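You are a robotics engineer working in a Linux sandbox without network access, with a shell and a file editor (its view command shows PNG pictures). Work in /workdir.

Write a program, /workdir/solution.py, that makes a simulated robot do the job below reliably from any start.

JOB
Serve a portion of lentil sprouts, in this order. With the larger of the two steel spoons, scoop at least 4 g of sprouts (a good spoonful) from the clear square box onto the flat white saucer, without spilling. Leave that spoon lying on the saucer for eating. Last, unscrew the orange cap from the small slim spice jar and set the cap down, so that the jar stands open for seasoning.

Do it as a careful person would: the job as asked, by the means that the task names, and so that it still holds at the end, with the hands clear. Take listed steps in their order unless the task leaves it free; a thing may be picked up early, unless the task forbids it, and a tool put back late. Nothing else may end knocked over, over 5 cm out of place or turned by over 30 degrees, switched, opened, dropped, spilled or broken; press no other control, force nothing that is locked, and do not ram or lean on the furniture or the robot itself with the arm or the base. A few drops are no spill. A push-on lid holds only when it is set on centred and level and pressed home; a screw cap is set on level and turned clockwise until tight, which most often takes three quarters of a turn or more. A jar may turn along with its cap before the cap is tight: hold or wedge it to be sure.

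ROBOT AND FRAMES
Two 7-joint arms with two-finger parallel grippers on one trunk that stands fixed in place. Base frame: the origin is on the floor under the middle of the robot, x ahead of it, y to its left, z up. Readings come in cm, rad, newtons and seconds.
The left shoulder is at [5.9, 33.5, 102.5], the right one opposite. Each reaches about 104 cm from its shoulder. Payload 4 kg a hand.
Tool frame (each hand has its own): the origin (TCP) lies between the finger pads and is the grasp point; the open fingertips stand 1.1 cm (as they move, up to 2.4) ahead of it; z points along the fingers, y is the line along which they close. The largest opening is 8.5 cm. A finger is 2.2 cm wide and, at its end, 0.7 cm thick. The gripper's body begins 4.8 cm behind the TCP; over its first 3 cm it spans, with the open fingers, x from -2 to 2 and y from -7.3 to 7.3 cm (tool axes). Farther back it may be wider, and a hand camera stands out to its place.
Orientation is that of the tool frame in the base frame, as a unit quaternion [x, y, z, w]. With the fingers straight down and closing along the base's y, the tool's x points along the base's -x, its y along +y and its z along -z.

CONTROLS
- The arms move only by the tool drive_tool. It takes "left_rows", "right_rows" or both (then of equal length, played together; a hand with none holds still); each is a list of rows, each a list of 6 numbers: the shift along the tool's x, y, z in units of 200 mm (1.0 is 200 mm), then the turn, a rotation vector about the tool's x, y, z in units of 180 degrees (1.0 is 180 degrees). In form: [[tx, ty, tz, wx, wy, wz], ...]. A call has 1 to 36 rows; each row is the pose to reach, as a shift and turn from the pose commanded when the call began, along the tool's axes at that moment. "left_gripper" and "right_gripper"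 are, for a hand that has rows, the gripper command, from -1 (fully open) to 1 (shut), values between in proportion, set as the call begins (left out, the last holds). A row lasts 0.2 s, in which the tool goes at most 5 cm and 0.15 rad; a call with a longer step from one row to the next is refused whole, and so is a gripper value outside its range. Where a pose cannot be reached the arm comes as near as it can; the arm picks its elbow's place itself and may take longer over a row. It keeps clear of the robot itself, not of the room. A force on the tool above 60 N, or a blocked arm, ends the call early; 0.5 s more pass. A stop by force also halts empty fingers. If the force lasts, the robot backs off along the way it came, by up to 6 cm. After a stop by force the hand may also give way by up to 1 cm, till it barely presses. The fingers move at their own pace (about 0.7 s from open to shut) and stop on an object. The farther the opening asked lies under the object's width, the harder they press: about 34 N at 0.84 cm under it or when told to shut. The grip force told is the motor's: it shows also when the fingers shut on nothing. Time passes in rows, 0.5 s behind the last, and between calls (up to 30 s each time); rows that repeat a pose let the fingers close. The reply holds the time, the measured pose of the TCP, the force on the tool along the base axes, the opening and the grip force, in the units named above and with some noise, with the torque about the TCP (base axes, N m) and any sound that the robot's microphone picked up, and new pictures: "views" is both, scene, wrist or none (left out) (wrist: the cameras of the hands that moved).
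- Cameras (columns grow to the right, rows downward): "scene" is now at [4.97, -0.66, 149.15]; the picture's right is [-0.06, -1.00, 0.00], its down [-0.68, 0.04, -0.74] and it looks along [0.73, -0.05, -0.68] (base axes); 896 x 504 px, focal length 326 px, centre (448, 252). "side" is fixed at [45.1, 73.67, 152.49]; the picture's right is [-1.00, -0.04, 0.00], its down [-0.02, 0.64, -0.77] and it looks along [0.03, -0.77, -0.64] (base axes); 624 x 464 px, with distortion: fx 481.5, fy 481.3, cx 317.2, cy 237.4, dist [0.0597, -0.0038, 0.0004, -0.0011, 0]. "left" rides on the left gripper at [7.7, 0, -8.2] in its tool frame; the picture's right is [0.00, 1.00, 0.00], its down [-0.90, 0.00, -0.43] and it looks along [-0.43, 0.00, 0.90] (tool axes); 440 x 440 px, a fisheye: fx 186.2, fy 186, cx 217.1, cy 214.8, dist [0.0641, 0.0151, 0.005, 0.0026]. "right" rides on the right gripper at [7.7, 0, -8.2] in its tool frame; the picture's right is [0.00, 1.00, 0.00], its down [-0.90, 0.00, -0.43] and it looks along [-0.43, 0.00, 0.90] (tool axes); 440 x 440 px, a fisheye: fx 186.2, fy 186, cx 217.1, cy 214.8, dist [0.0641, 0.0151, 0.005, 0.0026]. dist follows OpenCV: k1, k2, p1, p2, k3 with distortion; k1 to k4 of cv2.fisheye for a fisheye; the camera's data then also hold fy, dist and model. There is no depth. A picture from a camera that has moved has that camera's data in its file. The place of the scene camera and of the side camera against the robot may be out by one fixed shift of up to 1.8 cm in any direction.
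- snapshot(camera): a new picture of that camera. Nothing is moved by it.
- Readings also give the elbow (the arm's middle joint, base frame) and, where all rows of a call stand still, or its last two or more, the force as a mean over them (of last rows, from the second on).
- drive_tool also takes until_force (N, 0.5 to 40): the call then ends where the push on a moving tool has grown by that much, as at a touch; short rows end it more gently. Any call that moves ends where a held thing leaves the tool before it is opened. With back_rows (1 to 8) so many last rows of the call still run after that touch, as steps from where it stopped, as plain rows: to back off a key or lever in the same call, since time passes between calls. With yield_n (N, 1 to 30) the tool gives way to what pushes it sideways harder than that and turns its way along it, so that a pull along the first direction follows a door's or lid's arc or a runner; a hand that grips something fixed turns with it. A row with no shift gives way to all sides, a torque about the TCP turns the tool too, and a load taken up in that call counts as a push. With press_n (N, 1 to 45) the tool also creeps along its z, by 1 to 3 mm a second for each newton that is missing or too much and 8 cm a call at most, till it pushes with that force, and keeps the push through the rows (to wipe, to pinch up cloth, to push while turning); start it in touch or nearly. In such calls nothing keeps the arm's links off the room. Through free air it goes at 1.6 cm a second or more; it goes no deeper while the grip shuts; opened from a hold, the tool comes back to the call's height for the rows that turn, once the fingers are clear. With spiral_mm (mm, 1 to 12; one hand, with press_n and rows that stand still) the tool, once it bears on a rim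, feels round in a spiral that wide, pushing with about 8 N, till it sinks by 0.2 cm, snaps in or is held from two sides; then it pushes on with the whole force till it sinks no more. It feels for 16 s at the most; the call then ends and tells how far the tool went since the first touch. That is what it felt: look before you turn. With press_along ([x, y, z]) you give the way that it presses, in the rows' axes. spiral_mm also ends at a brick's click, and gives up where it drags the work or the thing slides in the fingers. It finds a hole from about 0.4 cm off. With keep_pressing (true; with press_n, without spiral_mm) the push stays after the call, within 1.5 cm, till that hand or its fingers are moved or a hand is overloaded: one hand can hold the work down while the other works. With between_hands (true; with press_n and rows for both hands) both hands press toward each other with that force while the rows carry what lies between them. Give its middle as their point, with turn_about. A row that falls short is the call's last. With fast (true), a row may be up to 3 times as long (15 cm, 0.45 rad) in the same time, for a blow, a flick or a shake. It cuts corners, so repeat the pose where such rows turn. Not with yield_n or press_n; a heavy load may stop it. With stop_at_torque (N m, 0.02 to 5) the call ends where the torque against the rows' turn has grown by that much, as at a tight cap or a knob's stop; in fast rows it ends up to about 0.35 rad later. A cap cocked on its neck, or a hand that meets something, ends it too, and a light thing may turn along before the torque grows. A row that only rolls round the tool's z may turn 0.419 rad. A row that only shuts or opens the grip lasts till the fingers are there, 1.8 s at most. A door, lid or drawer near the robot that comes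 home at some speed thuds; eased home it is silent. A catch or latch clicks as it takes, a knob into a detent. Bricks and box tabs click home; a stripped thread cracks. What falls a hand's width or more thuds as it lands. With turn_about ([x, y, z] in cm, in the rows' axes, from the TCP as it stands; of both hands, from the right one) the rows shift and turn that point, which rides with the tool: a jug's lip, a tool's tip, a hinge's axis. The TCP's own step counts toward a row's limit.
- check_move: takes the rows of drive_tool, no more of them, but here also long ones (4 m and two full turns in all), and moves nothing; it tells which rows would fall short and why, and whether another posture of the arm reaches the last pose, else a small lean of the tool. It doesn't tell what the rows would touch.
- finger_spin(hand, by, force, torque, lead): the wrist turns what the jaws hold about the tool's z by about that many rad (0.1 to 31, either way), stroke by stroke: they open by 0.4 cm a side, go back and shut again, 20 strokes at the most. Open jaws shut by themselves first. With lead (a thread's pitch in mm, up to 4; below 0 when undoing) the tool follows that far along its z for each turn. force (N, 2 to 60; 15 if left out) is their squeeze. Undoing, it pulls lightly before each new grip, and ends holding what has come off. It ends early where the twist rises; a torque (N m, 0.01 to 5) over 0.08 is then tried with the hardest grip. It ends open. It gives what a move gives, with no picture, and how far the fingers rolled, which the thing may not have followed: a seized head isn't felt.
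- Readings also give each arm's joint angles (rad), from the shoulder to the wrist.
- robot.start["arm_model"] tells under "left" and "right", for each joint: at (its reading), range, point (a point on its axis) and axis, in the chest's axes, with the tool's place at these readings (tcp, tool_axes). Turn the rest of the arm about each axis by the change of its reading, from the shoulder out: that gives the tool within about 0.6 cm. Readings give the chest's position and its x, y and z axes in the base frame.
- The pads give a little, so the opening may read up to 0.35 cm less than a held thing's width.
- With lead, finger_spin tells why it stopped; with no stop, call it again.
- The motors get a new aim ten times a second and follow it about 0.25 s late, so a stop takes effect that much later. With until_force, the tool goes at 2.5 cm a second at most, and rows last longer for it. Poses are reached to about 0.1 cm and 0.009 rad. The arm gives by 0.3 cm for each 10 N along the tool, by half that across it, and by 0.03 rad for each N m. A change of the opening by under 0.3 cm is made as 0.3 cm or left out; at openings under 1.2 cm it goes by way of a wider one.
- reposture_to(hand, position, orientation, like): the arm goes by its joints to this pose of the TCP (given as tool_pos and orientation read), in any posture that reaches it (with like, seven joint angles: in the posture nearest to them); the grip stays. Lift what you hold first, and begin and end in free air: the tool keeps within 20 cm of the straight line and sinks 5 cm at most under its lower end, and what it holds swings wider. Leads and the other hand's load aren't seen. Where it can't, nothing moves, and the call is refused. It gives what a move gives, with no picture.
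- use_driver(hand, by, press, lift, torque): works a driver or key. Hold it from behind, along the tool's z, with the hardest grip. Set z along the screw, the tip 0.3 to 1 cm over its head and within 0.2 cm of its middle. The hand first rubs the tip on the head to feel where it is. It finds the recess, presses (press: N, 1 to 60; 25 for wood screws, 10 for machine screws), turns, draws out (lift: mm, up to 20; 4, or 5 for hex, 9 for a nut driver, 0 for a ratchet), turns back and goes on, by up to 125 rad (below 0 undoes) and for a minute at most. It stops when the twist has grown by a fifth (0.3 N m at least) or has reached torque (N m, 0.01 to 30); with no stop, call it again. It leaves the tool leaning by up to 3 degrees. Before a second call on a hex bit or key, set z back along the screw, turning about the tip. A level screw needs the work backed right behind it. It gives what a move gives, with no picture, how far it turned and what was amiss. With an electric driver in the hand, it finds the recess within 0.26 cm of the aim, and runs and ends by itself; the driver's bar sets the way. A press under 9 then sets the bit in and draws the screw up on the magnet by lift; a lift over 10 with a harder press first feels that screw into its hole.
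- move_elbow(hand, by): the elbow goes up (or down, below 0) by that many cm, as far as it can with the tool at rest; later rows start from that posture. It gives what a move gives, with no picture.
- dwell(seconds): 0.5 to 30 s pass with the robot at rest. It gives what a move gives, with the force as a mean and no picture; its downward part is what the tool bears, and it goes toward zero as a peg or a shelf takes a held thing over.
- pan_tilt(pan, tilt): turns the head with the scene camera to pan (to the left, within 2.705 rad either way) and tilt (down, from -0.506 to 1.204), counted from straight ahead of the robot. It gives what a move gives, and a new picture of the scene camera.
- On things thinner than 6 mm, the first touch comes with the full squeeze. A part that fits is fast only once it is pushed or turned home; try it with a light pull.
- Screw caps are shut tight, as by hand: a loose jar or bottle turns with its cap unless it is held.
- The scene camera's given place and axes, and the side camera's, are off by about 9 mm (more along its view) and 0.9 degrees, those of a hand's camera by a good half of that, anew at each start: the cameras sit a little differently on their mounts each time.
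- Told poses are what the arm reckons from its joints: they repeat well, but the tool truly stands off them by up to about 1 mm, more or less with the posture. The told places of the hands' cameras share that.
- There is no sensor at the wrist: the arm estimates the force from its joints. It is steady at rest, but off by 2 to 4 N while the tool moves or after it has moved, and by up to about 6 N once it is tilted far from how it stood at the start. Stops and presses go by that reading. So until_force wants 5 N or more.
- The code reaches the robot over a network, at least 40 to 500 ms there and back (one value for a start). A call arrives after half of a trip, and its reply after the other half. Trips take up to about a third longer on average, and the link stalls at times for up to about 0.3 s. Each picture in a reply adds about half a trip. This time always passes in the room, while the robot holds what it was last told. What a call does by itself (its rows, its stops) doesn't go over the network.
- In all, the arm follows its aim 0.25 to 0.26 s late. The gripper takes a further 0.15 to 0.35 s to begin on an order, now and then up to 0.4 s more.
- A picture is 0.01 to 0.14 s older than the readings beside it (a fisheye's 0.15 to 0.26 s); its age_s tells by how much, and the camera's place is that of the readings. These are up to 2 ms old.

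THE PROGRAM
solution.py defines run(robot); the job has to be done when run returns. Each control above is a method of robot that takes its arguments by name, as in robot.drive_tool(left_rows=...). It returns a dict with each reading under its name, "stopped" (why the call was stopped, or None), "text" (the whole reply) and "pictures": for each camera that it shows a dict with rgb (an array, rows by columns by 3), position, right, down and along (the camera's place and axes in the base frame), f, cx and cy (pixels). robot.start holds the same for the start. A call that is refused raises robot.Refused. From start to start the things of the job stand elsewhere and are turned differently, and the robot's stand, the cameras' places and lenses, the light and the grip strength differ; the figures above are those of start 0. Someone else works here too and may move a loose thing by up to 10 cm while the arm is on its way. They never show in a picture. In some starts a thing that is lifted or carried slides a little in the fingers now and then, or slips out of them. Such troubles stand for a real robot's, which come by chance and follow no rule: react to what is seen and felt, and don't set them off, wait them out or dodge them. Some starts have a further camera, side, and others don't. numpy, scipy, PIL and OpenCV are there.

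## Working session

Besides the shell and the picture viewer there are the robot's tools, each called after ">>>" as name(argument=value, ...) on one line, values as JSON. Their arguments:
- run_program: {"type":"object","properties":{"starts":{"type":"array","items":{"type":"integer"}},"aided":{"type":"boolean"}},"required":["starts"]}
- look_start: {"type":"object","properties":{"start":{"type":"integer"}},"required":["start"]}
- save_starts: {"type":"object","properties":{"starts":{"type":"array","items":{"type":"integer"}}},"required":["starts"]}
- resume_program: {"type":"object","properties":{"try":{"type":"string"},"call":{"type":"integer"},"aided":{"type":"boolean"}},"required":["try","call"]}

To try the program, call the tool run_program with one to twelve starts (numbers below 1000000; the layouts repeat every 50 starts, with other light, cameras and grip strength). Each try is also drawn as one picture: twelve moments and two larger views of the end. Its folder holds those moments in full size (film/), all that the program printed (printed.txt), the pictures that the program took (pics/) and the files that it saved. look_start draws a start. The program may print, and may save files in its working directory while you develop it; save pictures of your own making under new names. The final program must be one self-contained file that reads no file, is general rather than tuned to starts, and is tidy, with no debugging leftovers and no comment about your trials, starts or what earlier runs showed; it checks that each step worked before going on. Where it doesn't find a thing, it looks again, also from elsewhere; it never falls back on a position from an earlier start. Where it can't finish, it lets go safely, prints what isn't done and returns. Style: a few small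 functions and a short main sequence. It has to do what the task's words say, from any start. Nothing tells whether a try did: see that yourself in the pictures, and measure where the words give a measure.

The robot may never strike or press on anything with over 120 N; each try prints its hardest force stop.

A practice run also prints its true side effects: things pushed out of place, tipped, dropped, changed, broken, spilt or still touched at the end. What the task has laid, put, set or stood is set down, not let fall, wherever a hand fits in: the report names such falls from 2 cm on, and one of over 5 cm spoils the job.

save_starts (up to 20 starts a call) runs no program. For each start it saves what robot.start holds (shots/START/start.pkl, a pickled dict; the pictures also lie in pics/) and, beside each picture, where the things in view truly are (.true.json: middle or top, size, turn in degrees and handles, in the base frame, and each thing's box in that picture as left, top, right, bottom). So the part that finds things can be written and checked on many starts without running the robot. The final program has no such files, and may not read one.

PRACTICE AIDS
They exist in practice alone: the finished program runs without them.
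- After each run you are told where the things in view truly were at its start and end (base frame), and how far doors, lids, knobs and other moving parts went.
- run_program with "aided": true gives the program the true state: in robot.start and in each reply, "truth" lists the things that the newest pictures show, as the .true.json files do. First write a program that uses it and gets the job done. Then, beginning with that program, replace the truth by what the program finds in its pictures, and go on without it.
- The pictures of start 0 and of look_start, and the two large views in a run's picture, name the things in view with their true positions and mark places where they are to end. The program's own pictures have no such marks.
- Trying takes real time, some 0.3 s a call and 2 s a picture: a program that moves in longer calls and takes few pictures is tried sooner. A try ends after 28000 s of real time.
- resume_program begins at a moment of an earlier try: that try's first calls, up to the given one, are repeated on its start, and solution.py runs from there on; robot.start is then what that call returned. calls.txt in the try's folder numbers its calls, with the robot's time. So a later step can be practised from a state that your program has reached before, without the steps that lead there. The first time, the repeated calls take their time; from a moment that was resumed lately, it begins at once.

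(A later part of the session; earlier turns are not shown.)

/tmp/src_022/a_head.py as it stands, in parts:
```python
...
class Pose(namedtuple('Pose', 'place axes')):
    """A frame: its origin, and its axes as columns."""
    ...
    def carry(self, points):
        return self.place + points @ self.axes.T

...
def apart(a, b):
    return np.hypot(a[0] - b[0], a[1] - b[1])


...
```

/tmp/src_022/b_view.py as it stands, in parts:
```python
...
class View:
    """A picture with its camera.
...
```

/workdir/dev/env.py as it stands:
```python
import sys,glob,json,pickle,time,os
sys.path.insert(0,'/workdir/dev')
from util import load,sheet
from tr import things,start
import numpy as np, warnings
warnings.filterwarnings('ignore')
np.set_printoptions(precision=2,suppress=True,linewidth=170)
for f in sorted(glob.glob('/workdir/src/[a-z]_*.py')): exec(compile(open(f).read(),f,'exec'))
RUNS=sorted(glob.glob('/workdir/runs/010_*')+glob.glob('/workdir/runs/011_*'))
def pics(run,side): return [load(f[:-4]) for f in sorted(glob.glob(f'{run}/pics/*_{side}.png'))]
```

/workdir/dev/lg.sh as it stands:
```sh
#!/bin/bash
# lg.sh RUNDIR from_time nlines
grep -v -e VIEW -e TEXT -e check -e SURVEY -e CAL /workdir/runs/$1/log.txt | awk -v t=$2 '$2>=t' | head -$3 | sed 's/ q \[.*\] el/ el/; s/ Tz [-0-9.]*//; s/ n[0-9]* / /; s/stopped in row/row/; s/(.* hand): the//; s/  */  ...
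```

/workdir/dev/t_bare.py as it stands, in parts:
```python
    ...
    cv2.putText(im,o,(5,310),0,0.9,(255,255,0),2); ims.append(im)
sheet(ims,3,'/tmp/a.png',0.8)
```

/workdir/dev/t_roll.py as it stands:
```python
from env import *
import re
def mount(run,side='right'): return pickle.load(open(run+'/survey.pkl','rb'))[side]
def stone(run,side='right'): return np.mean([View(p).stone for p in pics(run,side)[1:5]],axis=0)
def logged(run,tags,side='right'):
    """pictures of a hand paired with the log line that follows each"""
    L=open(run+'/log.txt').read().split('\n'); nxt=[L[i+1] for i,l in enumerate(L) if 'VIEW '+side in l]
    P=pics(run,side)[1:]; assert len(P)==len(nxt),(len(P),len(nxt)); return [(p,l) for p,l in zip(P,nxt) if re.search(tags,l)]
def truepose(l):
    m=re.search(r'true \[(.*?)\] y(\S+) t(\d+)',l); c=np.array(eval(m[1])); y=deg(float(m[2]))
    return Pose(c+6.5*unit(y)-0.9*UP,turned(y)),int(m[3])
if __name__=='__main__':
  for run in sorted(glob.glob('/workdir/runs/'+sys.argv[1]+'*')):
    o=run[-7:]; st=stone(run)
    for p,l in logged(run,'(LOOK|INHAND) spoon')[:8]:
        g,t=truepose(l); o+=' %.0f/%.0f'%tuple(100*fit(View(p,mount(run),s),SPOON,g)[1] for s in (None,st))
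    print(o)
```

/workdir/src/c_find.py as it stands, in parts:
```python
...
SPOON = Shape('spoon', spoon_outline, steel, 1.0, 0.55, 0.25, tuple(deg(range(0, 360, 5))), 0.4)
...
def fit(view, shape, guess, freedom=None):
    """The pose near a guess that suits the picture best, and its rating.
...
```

>>> run_program(starts=[15,13,27,29,30,31,32,34,35,37,38,39], aided=true)

```text
start 15: the program ran to its end; ended at 427 s after 192 calls; force stops 0; side effects: none; picture: runs/023_start15/film.png
truly, at the start (base frame, cm): spoon middle [58.0, -15.8, 90.9], turned -145.0 degrees; sprout box middle [45.8, 1.9, 93.3], turned -86.0 degrees; saucer middle [44.8, 28.7, 90.9], turned -175.0 degrees; spice jar middle [72.1, 2.0, 95.0], turned 178.0 degrees; lid middle [72.1, 2.0, 99.4], turned 178.0 degrees; bottle cap middle [78.4, 29.3, 108.6], turned -70.0 degrees; tumbler middle [65.0, 43.1, 94.6], turned -90.0 degrees; oil bottle middle [78.4, 29.3, 99.6], turned -70.0 degrees
truly, at the end (base frame, cm): spoon middle [38.0, -5.2, 96.7], turned 40.0 degrees; sprout box middle [45.8, 1.9, 93.3], turned -86.0 degrees; saucer middle [44.8, 28.7, 90.9], turned -175.0 degrees; spice jar middle [72.1, 2.0, 95.0], turned 178.0 degrees; kitchen scale tare button middle [58.9, -38.7, 91.9], slid to -0.0 (shut 0.0, open 0.2); tumbler middle [65.0, 43.1, 94.6], turned -90.0 degrees; cereal bowl middle [66.0, -53.0, 93.4], turned -90.0 degrees; sponge middle [60.0, -69.5, 91.6]; teaspoon middle [63.0, 53.1, 90.7], turned 10.0 degrees; top counter drawer middle [52.7, 58.0, 77.8], slid to 0.0 (shut 0.0, open 47.5)
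truly, parts that move: top counter drawer slides from 0 (shut) to 475 (open) mm: 0 at the start, 0 to 0 on the way, 0 at the end; kitchen scale tare button slides from 0 (shut) to 2 (open) mm: -0 at the start, -0 to -0 on the way, -0 at the end; mill head turns from 0 (shut) to 360 (open) degrees: 0 at the start, 0 to 0 on the way, 0 at the end; kettle switch turns from 0 (shut) to 14 (open) degrees: 0 at the start, 0 to 0 on the way, 0 at the end; kettle lid turns from 0 (shut) to 82 (open) degrees: -0 at the start, -0 to -0 on the way, -0 at the end; dial turns from 0 (shut) to 355 (open) degrees: 0 at the start, 0 to 0 on the way, 0 at the end; cupboard lamp switch rocker turns from -7 (shut) to 7 (open) degrees: -7 at the start, -7 to -7 on the way, -7 at the end
Trouble: the right hand has lost what it held
Trouble: test drop
Trouble: the spoon is not to be seen

start 13: the program ran to its end; ended at 350 s after 176 calls; force stops 0; side effects: none; picture: runs/023_start13/film.png
truly, at the start (base frame, cm): spoon middle [50.2, -8.1, 90.9], turned -171.0 degrees; sprout box middle [43.5, 7.3, 93.3], turned 174.0 degrees; saucer middle [47.7, 30.7, 90.9], turned 6.0 degrees; spice jar middle [62.9, 18.0, 95.0], turned -16.0 degrees; lid middle [62.9, 18.0, 99.4], turned -16.0 degrees
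truly, at the end (base frame, cm): spoon middle [37.9, 1.5, 96.1], turned 46.0 degrees; sprout box middle [43.5, 7.3, 93.3], turned 174.0 degrees; saucer middle [47.7, 30.7, 90.9], turned 6.0 degrees; spice jar middle [62.9, 18.0, 95.0], turned -16.0 degrees; tumbler middle [59.6, 45.0, 94.6], turned -90.0 degrees; kitchen scale tare button middle [58.9, -43.7, 91.9], slid to -0.0 (shut 0.0, open 0.2); teaspoon middle [57.6, 55.0, 90.7], turned 10.0 degrees; mill head middle [68.6, 61.0, 102.1], turned to 0.0 degrees (shut 0.0, open 360.0); cereal bowl middle [66.0, -58.0, 93.4], turned -90.0 degrees; top counter drawer middle [52.7, 53.0, 77.8], slid to 0.0 (shut 0.0, open 47.5); pepper mill middle [68.6, 61.0, 95.1], turned -90.0 degrees; sponge middle [60.0, -74.5, 91.6]
truly, parts that move: mill head turns from 0 (shut) to 360 (open) degrees: 0 at the start, 0 to 0 on the way, 0 at the end; top counter drawer slides from 0 (shut) to 475 (open) mm: 0 at the start, 0 to 0 on the way, 0 at the end; kitchen scale tare button slides from 0 (shut) to 2 (open) mm: -0 at the start, -0 to -0 on the way, -0 at the end; dial turns from 0 (shut) to 355 (open) degrees: 0 at the start, 0 to 0 on the way, 0 at the end; kettle switch turns from 0 (shut) to 14 (open) degrees: 0 at the start, 0 to 0 on the way, 0 at the end
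Trouble: test drop
Trouble: the spoon is not to be seen
Trouble: the hand finds no way to the spoon

start 27: the program ran to its end; ended at 281 s after 132 calls; force stops 0; side effects: none; picture: runs/023_start27/film.png
truly, at the start (base frame, cm): spoon middle [58.5, -26.2, 90.9], turned 97.0 degrees; sprout box middle [56.0, -3.5, 93.3], turned -90.0 degrees; saucer middle [47.8, 17.8, 90.9], turned -85.0 degrees; spice jar middle [70.5, 14.0, 95.0], turned 133.0 degrees; lid middle [70.5, 14.0, 99.4], turned 133.0 degrees; tumbler middle [75.0, 38.5, 94.6], turned -90.0 degrees; kitchen scale tare button middle [68.9, -43.7, 91.9], slid to -0.0 (shut 0.0, open 0.2)
truly, at the end (base frame, cm): spoon middle [53.3, -11.3, 96.2], turned 56.0 degrees; sprout box middle [56.0, -3.5, 93.3], turned -90.0 degrees; saucer middle [47.8, 17.8, 90.9], turned -85.0 degrees; spice jar middle [70.5, 14.0, 95.0], turned 133.0 degrees
truly, parts that move: kitchen scale tare button slides from 0 (shut) to 2 (open) mm: -0 at the start, -0 to -0 on the way, -0 at the end; top counter drawer slides from 0 (shut) to 475 (open) mm: 0 at the start, 0 to 0 on the way, 0 at the end; mill head turns from 0 (shut) to 360 (open) degrees: 0 at the start, 0 to 0 on the way, 0 at the end; dial turns from 0 (shut) to 355 (open) degrees: 0 at the start, 0 to 0 on the way, 0 at the end
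Trouble: test drop
Trouble: the hand finds no way to the spoon
Trouble: the hand finds no way to the spoon

start 29: the program ran to its end; ended at 428 s after 198 calls; force stops 0; side effects: none; picture: runs/023_start29/film.png
truly, at the start (base frame, cm): spoon middle [61.5, -14.3, 90.9], turned -71.0 degrees; sprout box middle [43.1, 3.0, 93.3], turned -90.0 degrees; saucer middle [47.0, 24.2, 90.9], turned -128.0 degrees; spice jar middle [71.5, 12.1, 95.0], turned -17.0 degrees; lid middle [71.5, 12.1, 99.4], turned -17.0 degrees; tumbler middle [62.1, 45.0, 94.6], turned -90.0 degrees; bottle cap middle [83.4, 24.3, 108.6], turned -70.0 degrees; teaspoon middle [60.1, 55.0, 90.7], turned 10.0 degrees
truly, at the end (base frame, cm): spoon middle [35.7, -3.6, 96.5], turned 44.0 degrees; sprout box middle [43.1, 3.0, 93.3], turned -90.0 degrees; saucer middle [47.0, 24.2, 90.9], turned -128.0 degrees; spice jar middle [71.5, 12.1, 95.0], turned -17.0 degrees; tumbler middle [62.1, 45.0, 94.6], turned -90.0 degrees; teaspoon middle [60.1, 55.0, 90.7], turned 10.0 degrees; kitchen scale tare button middle [63.9, -43.7, 91.9], slid to -0.0 (shut 0.0, open 0.2); mill head middle [71.1, 61.0, 102.1], turned to 0.0 degrees (shut 0.0, open 360.0)
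truly, parts that move: mill head turns from 0 (shut) to 360 (open) degrees: 0 at the start, 0 to 0 on the way, 0 at the end; kitchen scale tare button slides from 0 (shut) to 2 (open) mm: -0 at the start, -0 to -0 on the way, -0 at the end; top counter drawer slides from 0 (shut) to 475 (open) mm: 0 at the start, 0 to 0 on the way, 0 at the end; dial turns from 0 (shut) to 355 (open) degrees: 0 at the start, 0 to 0 on the way, 0 at the end
Trouble: test drop
Trouble: the spoon is not to be seen
Trouble: the spoon is not to be seen

start 30: the program ran to its end; ended at 256 s after 137 calls; force stops 0; side effects: none; picture: runs/023_start30/film.png
truly, at the start (base frame, cm): spoon middle [48.5, -15.8, 90.9], turned -143.0 degrees; sprout box middle [49.2, 4.9, 93.3], turned 91.0 degrees; saucer middle [52.5, 28.2, 90.9], turned -86.0 degrees; spice jar middle [70.4, 22.6, 95.0], turned -168.0 degrees; lid middle [70.4, 22.6, 99.4], turned -168.0 degrees
truly, at the end (base frame, cm): spoon middle [42.3, -1.3, 96.3], turned 41.0 degrees; sprout box middle [49.2, 4.9, 93.3], turned 91.0 degrees; saucer middle [52.5, 28.2, 90.9], turned -86.0 degrees; spice jar middle [70.4, 22.6, 95.0], turned -168.0 degrees
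truly, parts that move: top counter drawer slides from 0 (shut) to 475 (open) mm: 0 at the start, 0 to 0 on the way, 0 at the end; mill head turns from 0 (shut) to 360 (open) degrees: 0 at the start, 0 to 0 on the way, 0 at the end; kitchen scale tare button slides from 0 (shut) to 2 (open) mm: -0 at the start, -0 to -0 on the way, -0 at the end; left bowl cupboard door turns from 0 (shut) to 108 (open) degrees: 0 at the start, 0 to 0 on the way, 0 at the end
Trouble: test drop
Trouble: the hand finds no way to the spoon
Trouble: the hand finds no way to the spoon

start 31: the program ran to its end; ended at 398 s after 190 calls; force stops 0; side effects: none; picture: runs/023_start31/film.png
truly, at the start (base frame, cm): spoon middle [44.6, -27.9, 90.9], turned -146.0 degrees; sprout box middle [46.0, -2.2, 93.3], turned -90.0 degrees; saucer middle [45.6, 24.1, 90.9], turned -47.0 degrees; spice jar middle [72.0, 11.0, 95.0], turned -152.0 degrees; kitchen scale tare button middle [58.9, -38.7, 91.9], slid to -0.0 (shut 0.0, open 0.2); kitchen scale middle [67.5, -33.2, 90.9], turned -90.0 degrees; lid middle [72.0, 11.0, 99.4], turned -152.0 degrees
truly, at the end (base frame, cm): spoon middle [41.1, -5.6, 95.8], turned 40.0 degrees; sprout box middle [46.0, -2.2, 93.3], turned -90.0 degrees; saucer middle [45.6, 24.1, 90.9], turned -47.0 degrees; spice jar middle [72.0, 11.0, 95.0], turned -152.0 degrees; kitchen scale tare button middle [58.9, -38.7, 91.9], slid to -0.0 (shut 0.0, open 0.2); cereal bowl middle [66.0, -53.0, 93.4], turned -90.0 degrees; tumbler middle [65.0, 39.8, 94.6], turned -90.0 degrees; sponge middle [60.0, -69.5, 91.6]; teaspoon middle [63.0, 49.8, 90.7], turned 10.0 degrees; top counter drawer middle [52.7, 58.0, 77.8],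 slid to 0.0 (shut 0.0, open 47.5)
truly, parts that move: kitchen scale tare button slides from 0 (shut) to 2 (open) mm: -0 at the start, -0 to -0 on the way, -0 at the end; top counter drawer slides from 0 (shut) to 475 (open) mm: 0 at the start, 0 to 0 on the way, 0 at the end; mill head turns from 0 (shut) to 360 (open) degrees: 0 at the start, 0 to 0 on the way, 0 at the end; kettle switch turns from 0 (shut) to 14 (open) degrees: 0 at the start, 0 to 0 on the way, 0 at the end; dial turns from 0 (shut) to 355 (open) degrees: 0 at the start, 0 to 0 on the way, 0 at the end; kettle lid turns from 0 (shut) to 82 (open) degrees: -0 at the start, -0 to -0 on the way, -0 at the end
Trouble: test drop
Trouble: the spoon is not to be seen
Trouble: the spoon is not to be seen

start 32: the program ran to its end; ended at 297 s after 136 calls; force stops 0; side effects: none; picture: runs/023_start32/film.png
truly, at the start (base frame, cm): spoon middle [49.4, -30.0, 90.9], turned 118.0 degrees; sprout box middle [56.0, -0.4, 93.3], turned -90.0 degrees; saucer middle [48.7, 23.4, 90.9], turned 0.0 degrees; spice jar middle [80.6, 20.0, 95.0], turned 97.0 degrees; kitchen scale tare button middle [68.9, -38.7, 91.9], slid to -0.0 (shut 0.0, open 0.2)
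truly, at the end (base frame, cm): spoon middle [55.4, -9.8, 96.5], turned 78.0 degrees; sprout box middle [56.0, -0.4, 93.3], turned -90.0 degrees; saucer middle [48.7, 23.4, 90.9], turned 0.0 degrees; spice jar middle [80.6, 20.0, 95.0], turned 97.0 degrees
truly, parts that move: kitchen scale tare button slides from 0 (shut) to 2 (open) mm: -0 at the start, -0 to -0 on the way, -0 at the end; mill head turns from 0 (shut) to 360 (open) degrees: 0 at the start, 0 to 0 on the way, 0 at the end; top counter drawer slides from 0 (shut) to 475 (open) mm: 0 at the start, 0 to 0 on the way, 0 at the end; dial turns from 0 (shut) to 355 (open) degrees: 0 at the start, 0 to 0 on the way, 0 at the end; kettle switch turns from 0 (shut) to 14 (open) degrees: 0 at the start, 0 to 0 on the way, 0 at the end
Trouble: test drop
Trouble: the hand finds no way to the spoon
Trouble: the hand finds no way to the spoon

start 34: the program ran to its end; ended at 287 s after 145 calls; force stops 0; side effects: none; picture: runs/023_start34/film.png
truly, at the start (base frame, cm): spoon middle [57.4, -17.0, 90.9], turned -92.0 degrees; sprout box middle [49.4, 5.6, 93.3], turned -1.0 degrees; saucer middle [50.3, 25.7, 90.9], turned -179.0 degrees; spice jar middle [74.2, 32.6, 95.0], turned 62.0 degrees; tumbler middle [62.9, 40.0, 94.6], turned -90.0 degrees; lid middle [74.2, 32.6, 99.4], turned 62.0 degrees; teaspoon middle [60.9, 50.0, 90.7], turned 10.0 degrees
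truly, at the end (base frame, cm): spoon middle [48.3, -18.7, 90.9], turned -95.0 degrees; sprout box middle [49.4, 5.6, 93.3], turned -1.0 degrees; saucer middle [50.3, 25.7, 90.9], turned -179.0 degrees; spice jar middle [74.2, 32.6, 95.0], turned 62.0 degrees; tumbler middle [62.9, 40.0, 94.6], turned -90.0 degrees; kitchen scale tare button middle [63.9, -48.7, 91.9], slid to -0.0 (shut 0.0, open 0.2); teaspoon middle [60.9, 50.0, 90.7], turned 10.0 degrees; mill head middle [71.9, 56.0, 102.1], turned to 0.0 degrees (shut 0.0, open 360.0)
truly, parts that move: mill head turns from 0 (shut) to 360 (open) degrees: 0 at the start, 0 to 0 on the way, 0 at the end; kitchen scale tare button slides from 0 (shut) to 2 (open) mm: -0 at the start, -0 to -0 on the way, -0 at the end; top counter drawer slides from 0 (shut) to 475 (open) mm: 0 at the start, 0 to 0 on the way, 0 at the end
Trouble: the hand finds no way to the spoon
Trouble: the hand finds no way to the spoon
Trouble: the hand finds no way to the spoon

start 35: the program ran to its end; ended at 409 s after 184 calls; force stops 0; side effects: none; picture: runs/023_start35/film.png
truly, at the start (base frame, cm): spoon middle [37.1, -19.2, 90.9], turned -24.0 degrees; sprout box middle [46.0, -0.8, 93.3], turned -90.0 degrees; saucer middle [46.9, 21.7, 90.9], turned -163.0 degrees; spice jar middle [64.4, 1.9, 95.0], turned -23.0 degrees; lid middle [64.4, 1.9, 99.4], turned -23.0 degrees; bottle cap middle [78.4, 24.3, 108.6], turned -70.0 degrees; kitchen scale tare button middle [58.9, -43.7, 91.9], slid to -0.0 (shut 0.0, open 0.2); kitchen scale middle [67.5, -38.2, 90.9], turned -90.0 degrees; tumbler middle [65.0, 41.2, 94.6], turned -90.0 degrees; oil bottle middle [78.4, 24.3, 99.6],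 turned -70.0 degrees
truly, at the end (base frame, cm): spoon middle [41.2, -4.9, 95.8], turned 35.0 degrees; sprout box middle [46.0, -0.8, 93.3], turned -90.0 degrees; saucer middle [46.9, 21.7, 90.9], turned -163.0 degrees; spice jar middle [64.4, 1.9, 95.0], turned -23.0 degrees; kitchen scale tare button middle [58.9, -43.7, 91.9], slid to -0.0 (shut 0.0, open 0.2); tumbler middle [65.0, 41.2, 94.6], turned -90.0 degrees; teaspoon middle [63.0, 51.2, 90.7], turned 10.0 degrees; cereal bowl middle [66.0, -58.0, 93.4], turned -90.0 degrees; top counter drawer middle [52.7, 53.0, 77.8], slid to 0.0 (shut 0.0, open 47.5); sponge middle [60.0, -74.5, 91.6]
truly, parts that move: kitchen scale tare button slides from 0 (shut) to 2 (open) mm: -0 at the start, -0 to -0 on the way, -0 at the end; top counter drawer slides from 0 (shut) to 475 (open) mm: 0 at the start, 0 to 0 on the way, 0 at the end; mill head turns from 0 (shut) to 360 (open) degrees: 0 at the start, 0 to 0 on the way, 0 at the end; kettle switch turns from 0 (shut) to 14 (open) degrees: 0 at the start, 0 to 0 on the way, 0 at the end; dial turns from 0 (shut) to 355 (open) degrees: 0 at the start, 0 to 0 on the way, 0 at the end
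Trouble: test drop
Trouble: the spoon is not to be seen
Trouble: the spoon is not to be seen

start 37: the program ran to its end; ended at 260 s after 125 calls; force stops 0; side effects: none; picture: runs/023_start37/film.png
truly, at the start (base frame, cm): spoon middle [45.0, -26.2, 90.9], turned 113.0 degrees; sprout box middle [50.5, 5.0, 93.3], turned -178.0 degrees; saucer middle [47.0, 24.2, 90.9], turned -1.0 degrees; spice jar middle [77.5, 6.9, 95.0], turned 150.0 degrees; kitchen scale tare button middle [63.9, -38.7, 91.9], slid to -0.0 (shut 0.0, open 0.2); kitchen scale middle [72.5, -33.2, 90.9], turned -90.0 degrees
truly, at the end (base frame, cm): spoon middle [46.0, -3.2, 96.4], turned 52.0 degrees; sprout box middle [50.5, 5.0, 93.3], turned -178.0 degrees; saucer middle [47.0, 24.2, 90.9], turned -1.0 degrees; spice jar middle [77.5, 6.9, 95.0], turned 150.0 degrees; kitchen scale tare button middle [63.9, -38.7, 91.9], slid to -0.0 (shut 0.0, open 0.2)
truly, parts that move: kitchen scale tare button slides from 0 (shut) to 2 (open) mm: -0 at the start, -0 to -0 on the way, -0 at the end; mill head turns from 0 (shut) to 360 (open) degrees: 0 at the start, 0 to 0 on the way, 0 at the end; top counter drawer slides from 0 (shut) to 475 (open) mm: 0 at the start, 0 to 0 on the way, 0 at the end; kettle switch turns from 0 (shut) to 14 (open) degrees: 0 at the start, 0 to 0 on the way, 0 at the end; dial turns from 0 (shut) to 355 (open) degrees: 0 at the start, 0 to 0 on the way, 0 at the end; right bowl cupboard door turns from 0 (shut) to 108 (open) degrees: 0 at the start, 0 to 0 on the way, 0 at the end
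Trouble: test drop
Trouble: the hand finds no way to the spoon
Trouble: the hand finds no way to the spoon

start 38: the program ran to its end; ended at 295 s after 158 calls; force stops 0; side effects: none; picture: runs/023_start38/film.png
truly, at the start (base frame, cm): spoon middle [45.1, -18.0, 90.9], turned 174.0 degrees; sprout box middle [50.8, -2.0, 93.3], turned 161.0 degrees; saucer middle [44.4, 24.5, 90.9], turned 99.0 degrees; spice jar middle [73.7, 21.4, 95.0], turned 153.0 degrees; kitchen scale tare button middle [63.9, -43.7, 91.9], slid to -0.0 (shut 0.0, open 0.2); kitchen scale middle [72.5, -38.2, 90.9], turned -90.0 degrees
truly, at the end (base frame, cm): spoon middle [45.8, -8.0, 96.1], turned 93.0 degrees; sprout box middle [50.8, -2.0, 93.3], turned 161.0 degrees; saucer middle [44.4, 24.5, 90.9], turned 99.0 degrees; spice jar middle [73.7, 21.4, 95.0], turned 153.0 degrees; kitchen scale tare button middle [63.9, -43.7, 91.9], slid to -0.0 (shut 0.0, open 0.2)
truly, parts that move: kitchen scale tare button slides from 0 (shut) to 2 (open) mm: -0 at the start, -0 to -0 on the way, -0 at the end; mill head turns from 0 (shut) to 360 (open) degrees: 0 at the start, 0 to 0 on the way, 0 at the end; top counter drawer slides from 0 (shut) to 475 (open) mm: 0 at the start, 0 to 0 on the way, 0 at the end; dial turns from 0 (shut) to 355 (open) degrees: 0 at the start, 0 to 0 on the way, 0 at the end
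Trouble: test drop
Trouble: the hand finds no way to the spoon
Trouble: the hand finds no way to the spoon

start 39: the program ran to its end; ended at 371 s after 165 calls; force stops 0; side effects: none; picture: runs/023_start39/film.png
truly, at the start (base frame, cm): spoon middle [50.6, -28.8, 90.9], turned 154.0 degrees; sprout box middle [51.4, -7.4, 93.3], turned -162.0 degrees; saucer middle [55.7, 19.8, 90.9], turned -108.0 degrees; spice jar middle [71.7, 23.9, 95.0], turned 148.0 degrees; lid middle [71.7, 23.9, 99.4], turned 148.0 degrees; tumbler middle [70.0, 37.1, 94.6], turned -90.0 degrees; bottle cap middle [83.4, 24.3, 108.6], turned -70.0 degrees; oil bottle middle [83.4, 24.3, 99.6], turned -70.0 degrees
truly, at the end (base frame, cm): spoon middle [46.9, -10.4, 95.8], turned 35.0 degrees; sprout box middle [51.4, -7.4, 93.3], turned -162.0 degrees; saucer middle [55.7, 19.8, 90.9], turned -108.0 degrees; spice jar middle [71.7, 23.9, 95.0], turned 148.0 degrees; kitchen scale tare button middle [63.9, -43.7, 91.9], slid to -0.0 (shut 0.0, open 0.2)
truly, parts that move: kitchen scale tare button slides from 0 (shut) to 2 (open) mm: -0 at the start, -0 to -0 on the way, -0 at the end; mill head turns from 0 (shut) to 360 (open) degrees: 0 at the start, 0 to 0 on the way, 0 at the end; top counter drawer slides from 0 (shut) to 475 (open) mm: 0 at the start, 0 to 0 on the way, 0 at the end; dial turns from 0 (shut) to 355 (open) degrees: 0 at the start, 0 to 0 on the way, 0 at the end
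Trouble: test drop
Trouble: the hand finds no way to the spoon
Trouble: the hand finds no way to the spoon
```

```bash
cd /workdir; for d in runs/023_*; do echo "${d#*start} $(grep -m1 DROP $d/log.txt | cut -c15-) -> $(grep END $d/log.txt | grep -o "'spoon': ([^)]*)")"; done; dev/lg.sh 023_start15 54 34 118; echo; dev/lg.sh 023_start34 40 14; grep -h 'PLAN drag' runs/023_*/log.txt
```

```text
13  9 of 1 13 bowl [-0.96 -1.05  8.98] 48 -> 'spoon': ([37.9, 1.5, 96.1], 46.0, 21)
15  16 of 4 16 bowl [-2.64 -2.3   4.8 ] 41 -> 'spoon': ([38.0, -5.2, 96.7], 40.0, 24)
27  7 of 1 18 bowl [ 1.23 -5.22  8.93] 57 -> 'spoon': ([53.3, -11.3, 96.2], 56.0, 20)
29  23 of 11 24 bowl [-2.48 -2.47  6.65] 45 -> 'spoon': ([35.7, -3.6, 96.5], 44.0, 21)
30  13 of 3 15 bowl [-2.63 -2.31  8.5 ] 41 -> 'spoon': ([42.3, -1.3, 96.3], 41.0, 21)
31  28 of 20 36 bowl [ 0.81 -1.39  9.59] 33 -> 'spoon': ([41.1, -5.6, 95.8], 40.0, 19)
32  7 of 4 28 bowl [ 0.01 -9.48  7.5 ] 85 -> 'spoon': ([55.4, -9.8, 96.5], 78.0, 20)
34  -> 'spoon': ([48.3, -18.7, 90.9], -95.0, 14)
35  9 of 3 17 bowl [ 0.26 -3.49  9.43] 29 -> 'spoon': ([41.2, -4.9, 95.8], 35.0, 20)
37  10 of 5 21 bowl [-1.84 -5.45  9.04] 60 -> 'spoon': ([46.0, -3.2, 96.4], 52.0, 22)
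38  11 of 4 28 bowl [-7.3  -1.95  6.77] 103 -> 'spoon': ([45.8, -8.0, 96.1], 93.0, 21)
39  18 of 3 26 bowl [-0.25 -0.38  9.2 ] 41 -> 'spoon': ([46.9, -10.4, 95.8], 35.0, 20)
 28 78.8 go r 24 [ 60.04 -14.56 101.53] w 2.76 F [0. 1. 1.] el 128 
 29 78.8 LOOK spoon off 0.3 true [58.0, -15.8, 90.9] y-145.0 t0 err [0.23 0.01 0. ] 0deg r0.96 
 30 81.3 go r 5 [ 60.22 -14.35 95.08] w 2.76 F [-0. 2. 0.] el 127 
 31 81.3 LOOK spoon off inf true [65.8, -13.2, 90.9] y-144.0 t14 err [-7.57 -2.59 0. ] -1deg r0.20 
 32 84.5 go r 4 [ 60.22 -14.35 101.69] w 2.76 F [ 0. 1. -0.] el 128 
 33 84.5 LOOK spoon off 8.2 true [65.8, -13.2, 90.9] y-144.0 t14 err [0.17 0.01 0. ] 2deg r0.58 
 33 84.5 PLAN spoon [-8.5 0. 2.38] [ 0. -0. -1.] (array([ 62., -12., 90.]), 21)
 34 88.0 go r 4 [ 67.56 -11.94 101.38] w 2.76 F [-0. 0. -1.] el 127 
 35 88.0 LOOK spoon off 0.1 true [65.8, -13.2, 90.9] y-144.0 t14 err [ 0.18 -0.02 0. ] 1deg r0.85 
 36 90.5 go r 5 [ 67.54 -12.06 94.86] w 2.76 F [1. 2. 1.] el 127 
 37 90.5 LOOK spoon off 0.1 true [65.8, -13.2, 90.9] y-144.0 t14 err [0.19 0.04 0. ] 1deg r0.75 
 38 92.7 go r 3 [ 67.58 -11.9 94.88] w 0.0 F [0. 1. 0.] el 127 
 39 95.0 go r 8 [ 67.62 -11.79 93.6 ] w 0.0 F [-0. 1. 2.] el 127 row 8 force on the tool changed by as much as was ask
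 40 96.3 go r 2 [ 67.62 -11.8 93.61] w 0.0 F [0. 1. 2.] el 127 
 41 97.7 go r 2 [ 67.57 -11.88 95.59] w 0.0 F [-0. 1. 0.] el 127 
 42 99.6 go r 3 [ 67.57 -11.86 95.61] w 2.8 F [-0. 1. 0.] el 127 
 42 99.6 PRESSED
 43 101.1 go r 3 [ 67.6 -12.01 92.37] w 2.8 F [0. 2. 0.] el 127 
 44 101.1 LOOK spoon off 0.4 true [65.7, -13.1, 90.9] y-144.0 t0 err [0.21 0.18 0. ] -0deg r0.81 
 45 103.8 go r 3 [ 67.61 -12.02 92.41] w 0.96 F [0. 2. 0.] el 127 
 46 105.5 go r 5 [ 67.53 -12. 101.29] w 0.0 F [ 0. 1. -1.] el 127 row 5 held thing left the tool; the commanded pose i
 46 105.5 TROUBLE the right hand has lost what it held
 48 108.4 go l 3 [ 29.96 49.93 113.99] w 8.52 F [-0. 1. -2.] el 144 
 49 109.6 go l 2 [ 29.96 49.93 113.99] w 8.52 F [-0. 1. -2.] el 144 
 51 112.9 go r 3 [ 67.52 -12. 101.3 ] w 1.68 F [ 0. 0. -0.] el 127 
 52 114.8 go r 3 [ 67.5 -11.99 105.92] w 1.68 F [-0. 2. 1.] el 123 
 53 121.2 go r 26 [ 30.02 -50. 114.07] w 1.68 F [0. 2. 0.] el 145 
 54 122.5 go l 2 [ 30.01 50.01 114. ] w 8.52 F [-1. 0. -1.] el 144 
 55 123.7 go r 2 [ 30.03 -49.99 114.07] w 1.68 F [0. 2. 0.] el 145 
 56 126.2 go l 7 [ 49.99 42. 110.99] w 8.52 F [ 1. -0. -2.] el 141 
 59 132.0 go l 15 [ 38.93 23.97 110.99] w 8.52 F [ 0. 0. -2.] el 143 
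 62 137.7 go l 12 [ 51.94 9.96 110.91] w 8.52 F [ 0. -0. -0.] el 137 
 65 142.9 go l 12 [ 62.96 17.98 110.93] w 8.52 F [ 0. -2. -3.] el 138 
 68 149.1 go l 13 [ 29.94 49.94 114.06] w 8.52 F [-2. -0. 0.] el 135 

 25 43.2 go r 12 [ 63. -17.95 111.01] w 8.53 F [-1. 1. 0.] el 140 
 27 44.3 PLAN spoon [-10.97 0. 2.63] [ 0.48 -0. -0.88] None
 28 67.4 go r 18 [ 57.35 -12.43 101.61] w 2.79 F [ 0. 0. -0.] el 130 
 29 67.4 LOOK spoon off 0.1 true [57.4, -17.0, 90.9] y-92.0 t0 err [-0.18 0.05 0. ] 0deg r0.53 
 30 69.9 go r 5 [ 57.29 -12.48 95.05] w 2.79 F [ 0. -0. 0.] el 129 
 31 69.9 LOOK spoon off 9.5 true [48.3, -18.7, 90.9] y-95.0 t14 err [-0.12 0.87 0. ] 6deg r0.40 
 32 72.2 go r 4 [ 57.3 -12.44 101.62] w 2.79 F [ 0. 0. -1.] el 130 
 32 72.2 PLAN spoon [-10.97 0. 2.63] [ 0.48 -0. -0.88] None
 33 73.5 go r 4 [ 48.01 -13.36 101.63] w 2.79 F [ 1. 1. -1.] el 137 
 34 73.5 LOOK spoon off inf true [48.3, -18.7, 90.9] y-95.0 t14 err [-0.12 0.87 0. ] 6deg r0.33 
 35 73.5 LOOK spoon off inf true [48.3, -18.7, 90.9] y-95.0 t14 err [-0.12 0.87 0. ] 6deg r0.32 
 36 76.7 go r 4 [ 48.04 -13.35 107.62] w 2.79 F [-0. 0. -1.] el 138 
 37 76.7 LOOK spoon off inf true [48.3, -18.7, 90.9] y-95.0 t14 err [-0.12 0.87 0. ] 6deg r0.35 
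 38 76.7 SEARCH spoon true [48.3, -18.7, 90.9] y-95.0 t14 err [32.07 79.07 0. ] -54deg
143 288.2 PLAN drag [-10.51  -0.84   2.63] [-0.24  0.42 -0.88] -60 [ 1.55 -5.8   0.  ]
```

```bash
cd /workdir && cat > dev/t_34.py <<'E'
from t_roll import *
run='/workdir/runs/023_start34'; st=stone(run); L=logged(run,'LOOK spoon'); tiles=[]
for p,l in L[:1]+L[2:3]+L[4:5]:
    v=View(p,mount(run),st); g,t=truepose(l); print(fit(v,SPOON,g)[1],st)
    tiles.append(np.vstack([v.rgb,np.repeat(np.clip(128+v.warm[...,None]*800,0,255),3,2)]))
cv2.imwrite('/tmp/a.png',np.hstack(tiles)[...,::-1].astype(np.uint8))
E
cd dev; python3 t_34.py; grep -E 'SURVEY spoon|SEARCH' ../runs/023_start34/log.txt
```

```text
0.5236725211143494 [113.54 111.64 110.61]
0.3226737082004547 [113.54 111.64 110.61]
0.35522890090942383 [113.54 111.64 110.61]
 27  44.3 SURVEY spoon true [57.4, -17.0, 90.9] y-92.0 t0 err [-0.11  0.05  0.  ] 0deg
 38  76.7 SEARCH spoon true [48.3, -18.7, 90.9] y-95.0 t14 err [32.07 79.07  0.  ] -54deg
 71 129.0 SURVEY spoon true [48.3, -18.7, 90.9] y-95.0 t14 err [-0.03 -0.02  0.  ] 1deg
 77 152.4 SEARCH spoon true [48.3, -18.7, 90.9] y-95.0 t14 err [32.11 79.09  0.  ] -54deg
110 204.1 SURVEY spoon true [48.3, -18.7, 90.9] y-95.0 t14 err [-0.07 -0.06  0.  ] 1deg
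121 245.0 SEARCH spoon true [48.3, -18.7, 90.9] y-95.0 t14 err [0.97 1.3  0.  ] 2deg
132 272.2 SEARCH spoon true [48.3, -18.7, 90.9] y-95.0 t14 err [32.34 79.36  0.  ] -55deg
```

View /tmp/a.png

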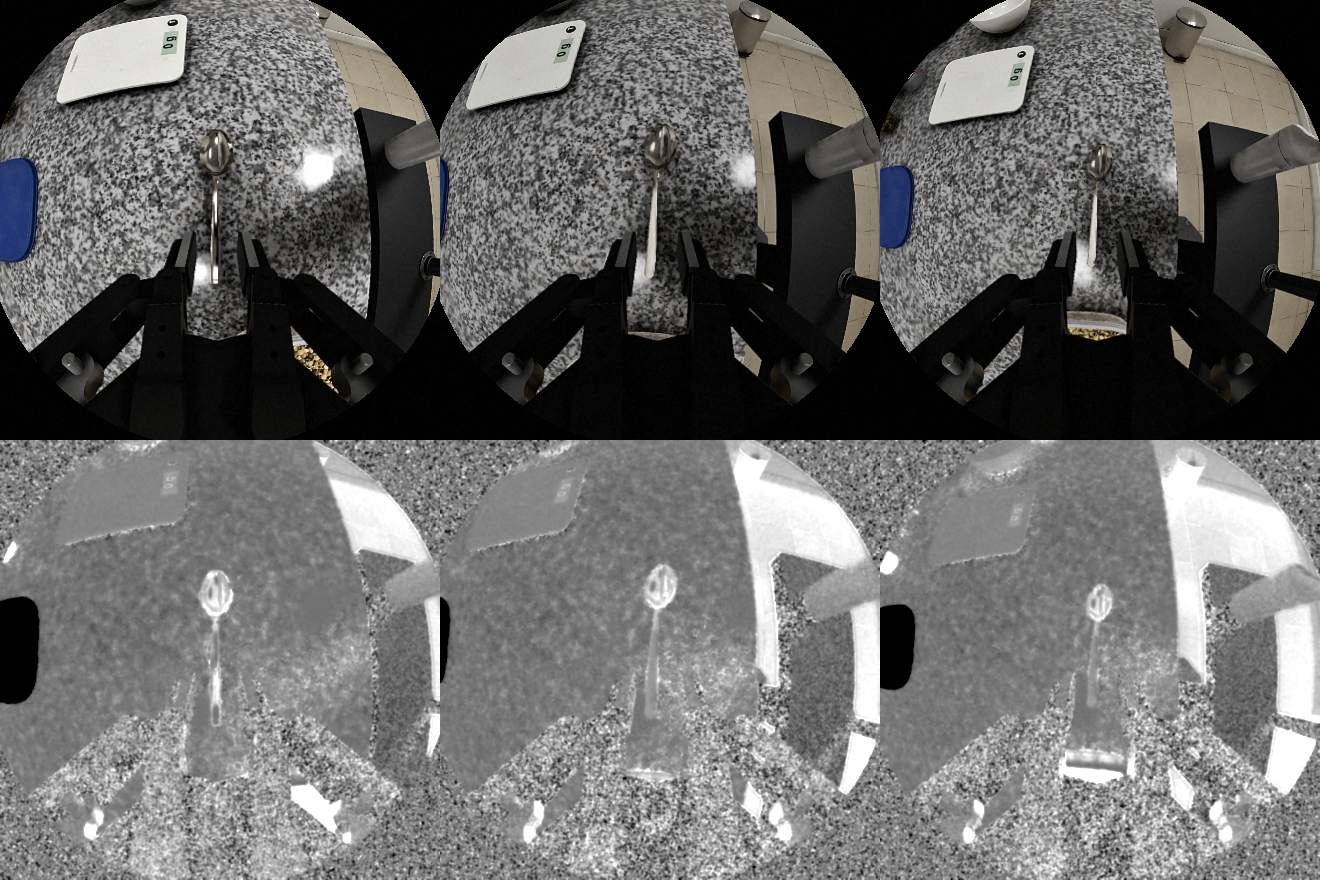

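```bash
cd /workdir && cat > dev/t_tint.py <<'E'
from t_roll import *
D=[]
for run in sorted(glob.glob('/workdir/runs/02[0-9]_*')):
    try: L=logged(run,'LOOK spoon.*true .*, 90.9\]')
    except Exception: continue
    st=stone(run)
    for p,l in L[:9]:
        g,t=truepose(l); D.append((run[-11:]+' '+l[:9],View(p,mount(run),st),g,t))
def base(v): return np.clip(v.warm/0.1,-.5,1.2)
def mk(lo,w,er):
    def f(v):
        L=cv2.erode(v.light,np.ones((er,er))) if er else v.light
        return np.clip(v.warm/0.1+np.clip((L-lo)/w,0,1),-.5,1.2)
    return f
def mk2(k):
    return lambda v: np.clip(v.warm/0.1*np.clip(v.light,0.5,2)**k,-.5,1.2)
def mk3(k,lo):
    def f(v):
        w=v.warm-cv2.medianBlur(np.clip(v.warm*400+128,0,255).astype(np.uint8),41)/400+128/400
        return np.clip((w*np.clip(v.light,0.5,2)**k/0.1+(np.clip((v.light-lo)/.5,0,1) if lo else 0)).astype(np.float32),-.5,1.2)
    return f
T={'base':base,'l1.4':mk(1.4,.4,0),'l1.2':mk(1.2,.6,0),'e1.2':mk(1.2,.4,3),'x1':mk2(1),'m1':mk3(1,0),'m0l':mk3(0,1.3)}
if __name__=='__main__':
  print(len(D)); rng=np.random.default_rng(0)
  for name,f in T.items():
    S=SPOON._replace(tint=f); R=[];N=[];E=[]; rng=np.random.default_rng(0)
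    for tag,v,g,t in D:
        if np.linalg.norm(v.place-g.carry(np.array([-6,0,0])))>26: continue
        p,r=fit(v,S,g); R.append((r,tag,t)); E.append(apart(p.carry(np.array([-10,0,0])),g.carry(np.array([-10,0,0]))))
        for _ in range(2): N.append(fit(v,S,Pose(g.carry(np.array([rng.uniform(-4,4),rng.choice([-1,1])*rng.uniform(4,8),0])),g.axes))[1])
    r=np.array([x[0] for x in R])
    print(name,len(r),'low',np.sort(r)[:8],'med %.2f'%np.median(r),'neg',np.sort(N)[-3:],'err',np.percentile(E,[50,95,100]))
    if name=='base': print([x[1:] for x in sorted(R)[:8]])
E
cd dev; time python3 t_tint.py
```

```text
218
base 215 low [0.   0.   0.   0.   0.15 0.22 0.31 0.32] med 0.89 neg [0.26 0.27 0.33] err [0.17 0.46 0.77]
[('020_start11  32  64.0', 14), ('022_start13 116 218.7', 17), ('022_start15  32  71.0', 14), ('023_start15  31  81.3', 14), ('023_start29  31  76.3', 0), ('023_start34  31  69.9', 14), ('023_start34  73 149.4', 14), ('023_start34  74 149.4', 14)]
l1.4 215 low [0.   0.   0.   0.   0.31 0.37 0.41 0.45] med 0.87 neg [0.27 0.28 0.47] err [0.17 0.44 0.61]
l1.2 215 low [0.   0.   0.   0.   0.33 0.39 0.43 0.48] med 0.88 neg [0.29 0.4  0.47] err [0.18 0.45 0.8 ]
e1.2 215 low [0.   0.   0.   0.   0.2  0.22 0.23 0.37] med 0.87 neg [0.36 0.45 0.55] err [0.17 0.43 0.8 ]
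x1 215 low [0.   0.   0.   0.   0.   0.11 0.27 0.28] med 0.67 neg [0.24 0.28 0.38] err [0.17 0.44 0.79]
m1 215 low [0.   0.   0.   0.   0.02 0.06 0.11 0.18] med 0.50 neg [0.23 0.24 0.29] err [0.17 0.4  0.8 ]
m0l 215 low [0.   0.   0.   0.   0.17 0.3  0.3  0.33] med 0.67 neg [0.33 0.42 0.45] err [0.16 0.41 0.73]/workdir/dev/t_tint.py:4: SyntaxWarning: invalid escape sequence '\]'
  try: L=logged(run,'LOOK spoon.*true .*, 90.9\]')

real	0m58.310s
user	0m54.987s
sys	0m1.969s
```

```bash
cd /workdir && sed -i "s/'LOOK spoon.\*true .\*, 90.9\\\\]'/r'LOOK spoon.*true .*, 90.9\\\\]'/" dev/t_tint.py && cat > dev/t_tint2.py <<'E'
from t_tint import *
def mk4(lo,w,top=1):
    def f(v):
        glint=v.light-np.maximum(cv2.morphologyEx(v.light,cv2.MORPH_OPEN,np.ones((21,21))),1)
        return np.clip(v.warm/0.1+np.clip((glint-lo)/w,0,top),-.5,1.2)
    return f
for name,f in {'base':base,'.4/.4':mk4(.4,.4),'.3/.3/.6':mk4(.3,.5,.6),'.45/.2/.8':mk4(.45,.25,.8)}.items():
    S=SPOON._replace(tint=f); R=[];N=[]; rng=np.random.default_rng(0)
    for tag,v,g,t in D:
        if np.linalg.norm(v.place-g.carry(np.array([-6,0,0])))>30: continue
        p,r=fit(v,S,g); R.append((round(r,2),tag,t))
        for _ in range(3): N.append(fit(v,S,Pose(g.carry(np.array([rng.uniform(-4,4),rng.choice([-1,1])*rng.uniform(4,8),0])),g.axes))[1])
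    print(name,'neg',np.sort(N)[-5:],'low',[(r,t[8:11]+t[-6:]) for r,t,_ in sorted(R)[4:14]],'34:',[r for r,t,_ in R if 'start34' in t])
E
cd dev; python3 t_tint2.py
```

```text
base neg [0.2  0.22 0.23 0.25 0.29] low [(0.15, 't29  76.3'), (0.22, 't34  69.9'), (0.31, 't34 149.4'), (0.32, 't34  73.5'), (0.32, 't34 149.4'), (0.33, 't34  73.5'), (0.33, 't34 152.4'), (0.34, 't34 224.9'), (0.36, 't13  62.7'), (0.36, 't34  76.7')] 34: [0.52, 0.22, 0.32, 0.33, 0.36, 0.31, 0.32, 0.33, 0.34]
.4/.4 neg [0.2  0.23 0.23 0.25 0.32] low [(0.36, 't34  69.9'), (0.37, 't29  84.3'), (0.41, 't29  92.3'), (0.45, 't29  76.3'), (0.46, 't11  69.3'), (0.46, 't22  76.2'), (0.47, 't22  70.6'), (0.49, 't22  73.9'), (0.5, 't22 161.3'), (0.51, 't29  79.0')] 34: [0.65, 0.36, 0.67, 0.7, 0.74, 0.9, 0.77, 0.88, 0.75]
.3/.3/.6 neg [0.21 0.21 0.23 0.24 0.34] low [(0.19, 't29  92.3'), (0.33, 't29  84.3'), (0.33, 't34  69.9'), (0.35, 't29  76.3'), (0.46, 't11  69.3'), (0.46, 't22  70.6'), (0.46, 't22  76.2'), (0.48, 't29  79.0'), (0.49, 't10  94.9'), (0.5, 't22  73.9')] 34: [0.66, 0.33, 0.59, 0.6, 0.65, 0.75, 0.74, 0.73, 0.72]
.45/.2/.8 neg [0.2  0.22 0.22 0.22 0.31] low [(0.33, 't34  69.9'), (0.36, 't29  84.3'), (0.37, 't29  92.3'), (0.39, 't29  76.3'), (0.45, 't22  76.2'), (0.46, 't11  69.3'), (0.47, 't22  70.6'), (0.49, 't22 161.3'), (0.49, 't29  79.0'), (0.52, 't29  81.4')] 34: [0.64, 0.33, 0.66, 0.69, 0.7, 0.83, 0.72, 0.83, 0.72]
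```

```bash
cd /workdir && cat > dev/t_tint3.py <<'E'
from t_tint import *
def mk4(lo,w,k,d):
    def f(v):
        glint=v.light-np.maximum(cv2.GaussianBlur(v.light,(0,0),d)*k,1)
        return np.clip(v.warm/0.1+np.clip((glint-lo)/w,0,1),-.5,1.2)
    return f
def mk5(lo,w,k,d):
    def f(v):
        glint=v.light-np.maximum(cv2.dilate(cv2.morphologyEx(v.light,cv2.MORPH_OPEN,np.ones((k,k))),np.ones((d,d))),1)
        return np.clip(v.warm/0.1+np.clip((glint-lo)/w,0,1),-.5,1.2)
    return f
for name,f in {'g':mk4(.35,.4,1.15,8),'o11/21':mk5(.35,.4,11,21),'o15/31':mk5(.35,.4,15,31)}.items():
    S=SPOON._replace(tint=f); R=[];N=[]; rng=np.random.default_rng(0)
    for tag,v,g,t in D:
        if np.linalg.norm(v.place-g.carry(np.array([-6,0,0])))>30: continue
        p,r=fit(v,S,g); R.append((round(r,2),tag,t))
        for _ in range(3): N.append(fit(v,S,Pose(g.carry(np.array([rng.uniform(-4,4),rng.choice([-1,1])*rng.uniform(4,8),0])),g.axes))[1])
    print(name,'neg',np.sort(N)[-5:],'low',[(r,t[8:11]+t[-6:]) for r,t,_ in sorted(R)[4:12]],'34:',[r for r,t,_ in R if 'start34' in t])
tiles=[np.vstack([v.rgb,np.repeat(np.clip(80+140*f(v)[...,None],0,255),3,2)]) for tag,v,g,t in D if tag in('023_start29  34  84.3','023_start29  40  92.3') or ('start29' in tag and tag[-4:] in ('84.3','92.3')) or ('t22' in tag and tag[-4:]=='76.2')]
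cv2.imwrite('/tmp/a.png',np.hstack(tiles)[...,::-1].astype(np.uint8))
E
cd dev; python3 t_tint3.py
```

```text
g neg [0.2  0.23 0.25 0.29 0.29] low [(0.25, 't29  92.3'), (0.36, 't29  84.3'), (0.39, 't29  76.3'), (0.4, 't34  69.9'), (0.45, 't22  70.6'), (0.46, 't11  69.3'), (0.46, 't22  76.2'), (0.47, 't29  79.0')] 34: [0.72, 0.4, 0.73, 0.72, 0.71, 0.68, 0.7, 0.77, 0.73]
o11/21 neg [0.2  0.21 0.22 0.25 0.29] low [(0.33, 't29  92.3'), (0.39, 't22  73.9'), (0.41, 't29  84.3'), (0.44, 't22  76.2'), (0.45, 't22  70.6'), (0.46, 't11  69.3'), (0.46, 't29  76.3'), (0.48, 't10  94.9')] 34: [0.7, 0.48, 0.6, 0.6, 0.66, 0.75, 0.72, 0.52, 0.59]
o15/31 neg [0.2  0.21 0.24 0.25 0.29] low [(0.33, 't29  92.3'), (0.41, 't22  73.9'), (0.41, 't29  84.3'), (0.45, 't22  70.6'), (0.46, 't11  69.3'), (0.46, 't29  76.3'), (0.48, 't10  94.9'), (0.48, 't34  69.9')] 34: [0.73, 0.48, 0.57, 0.58, 0.63, 0.92, 0.78, 0.55, 0.68]
```

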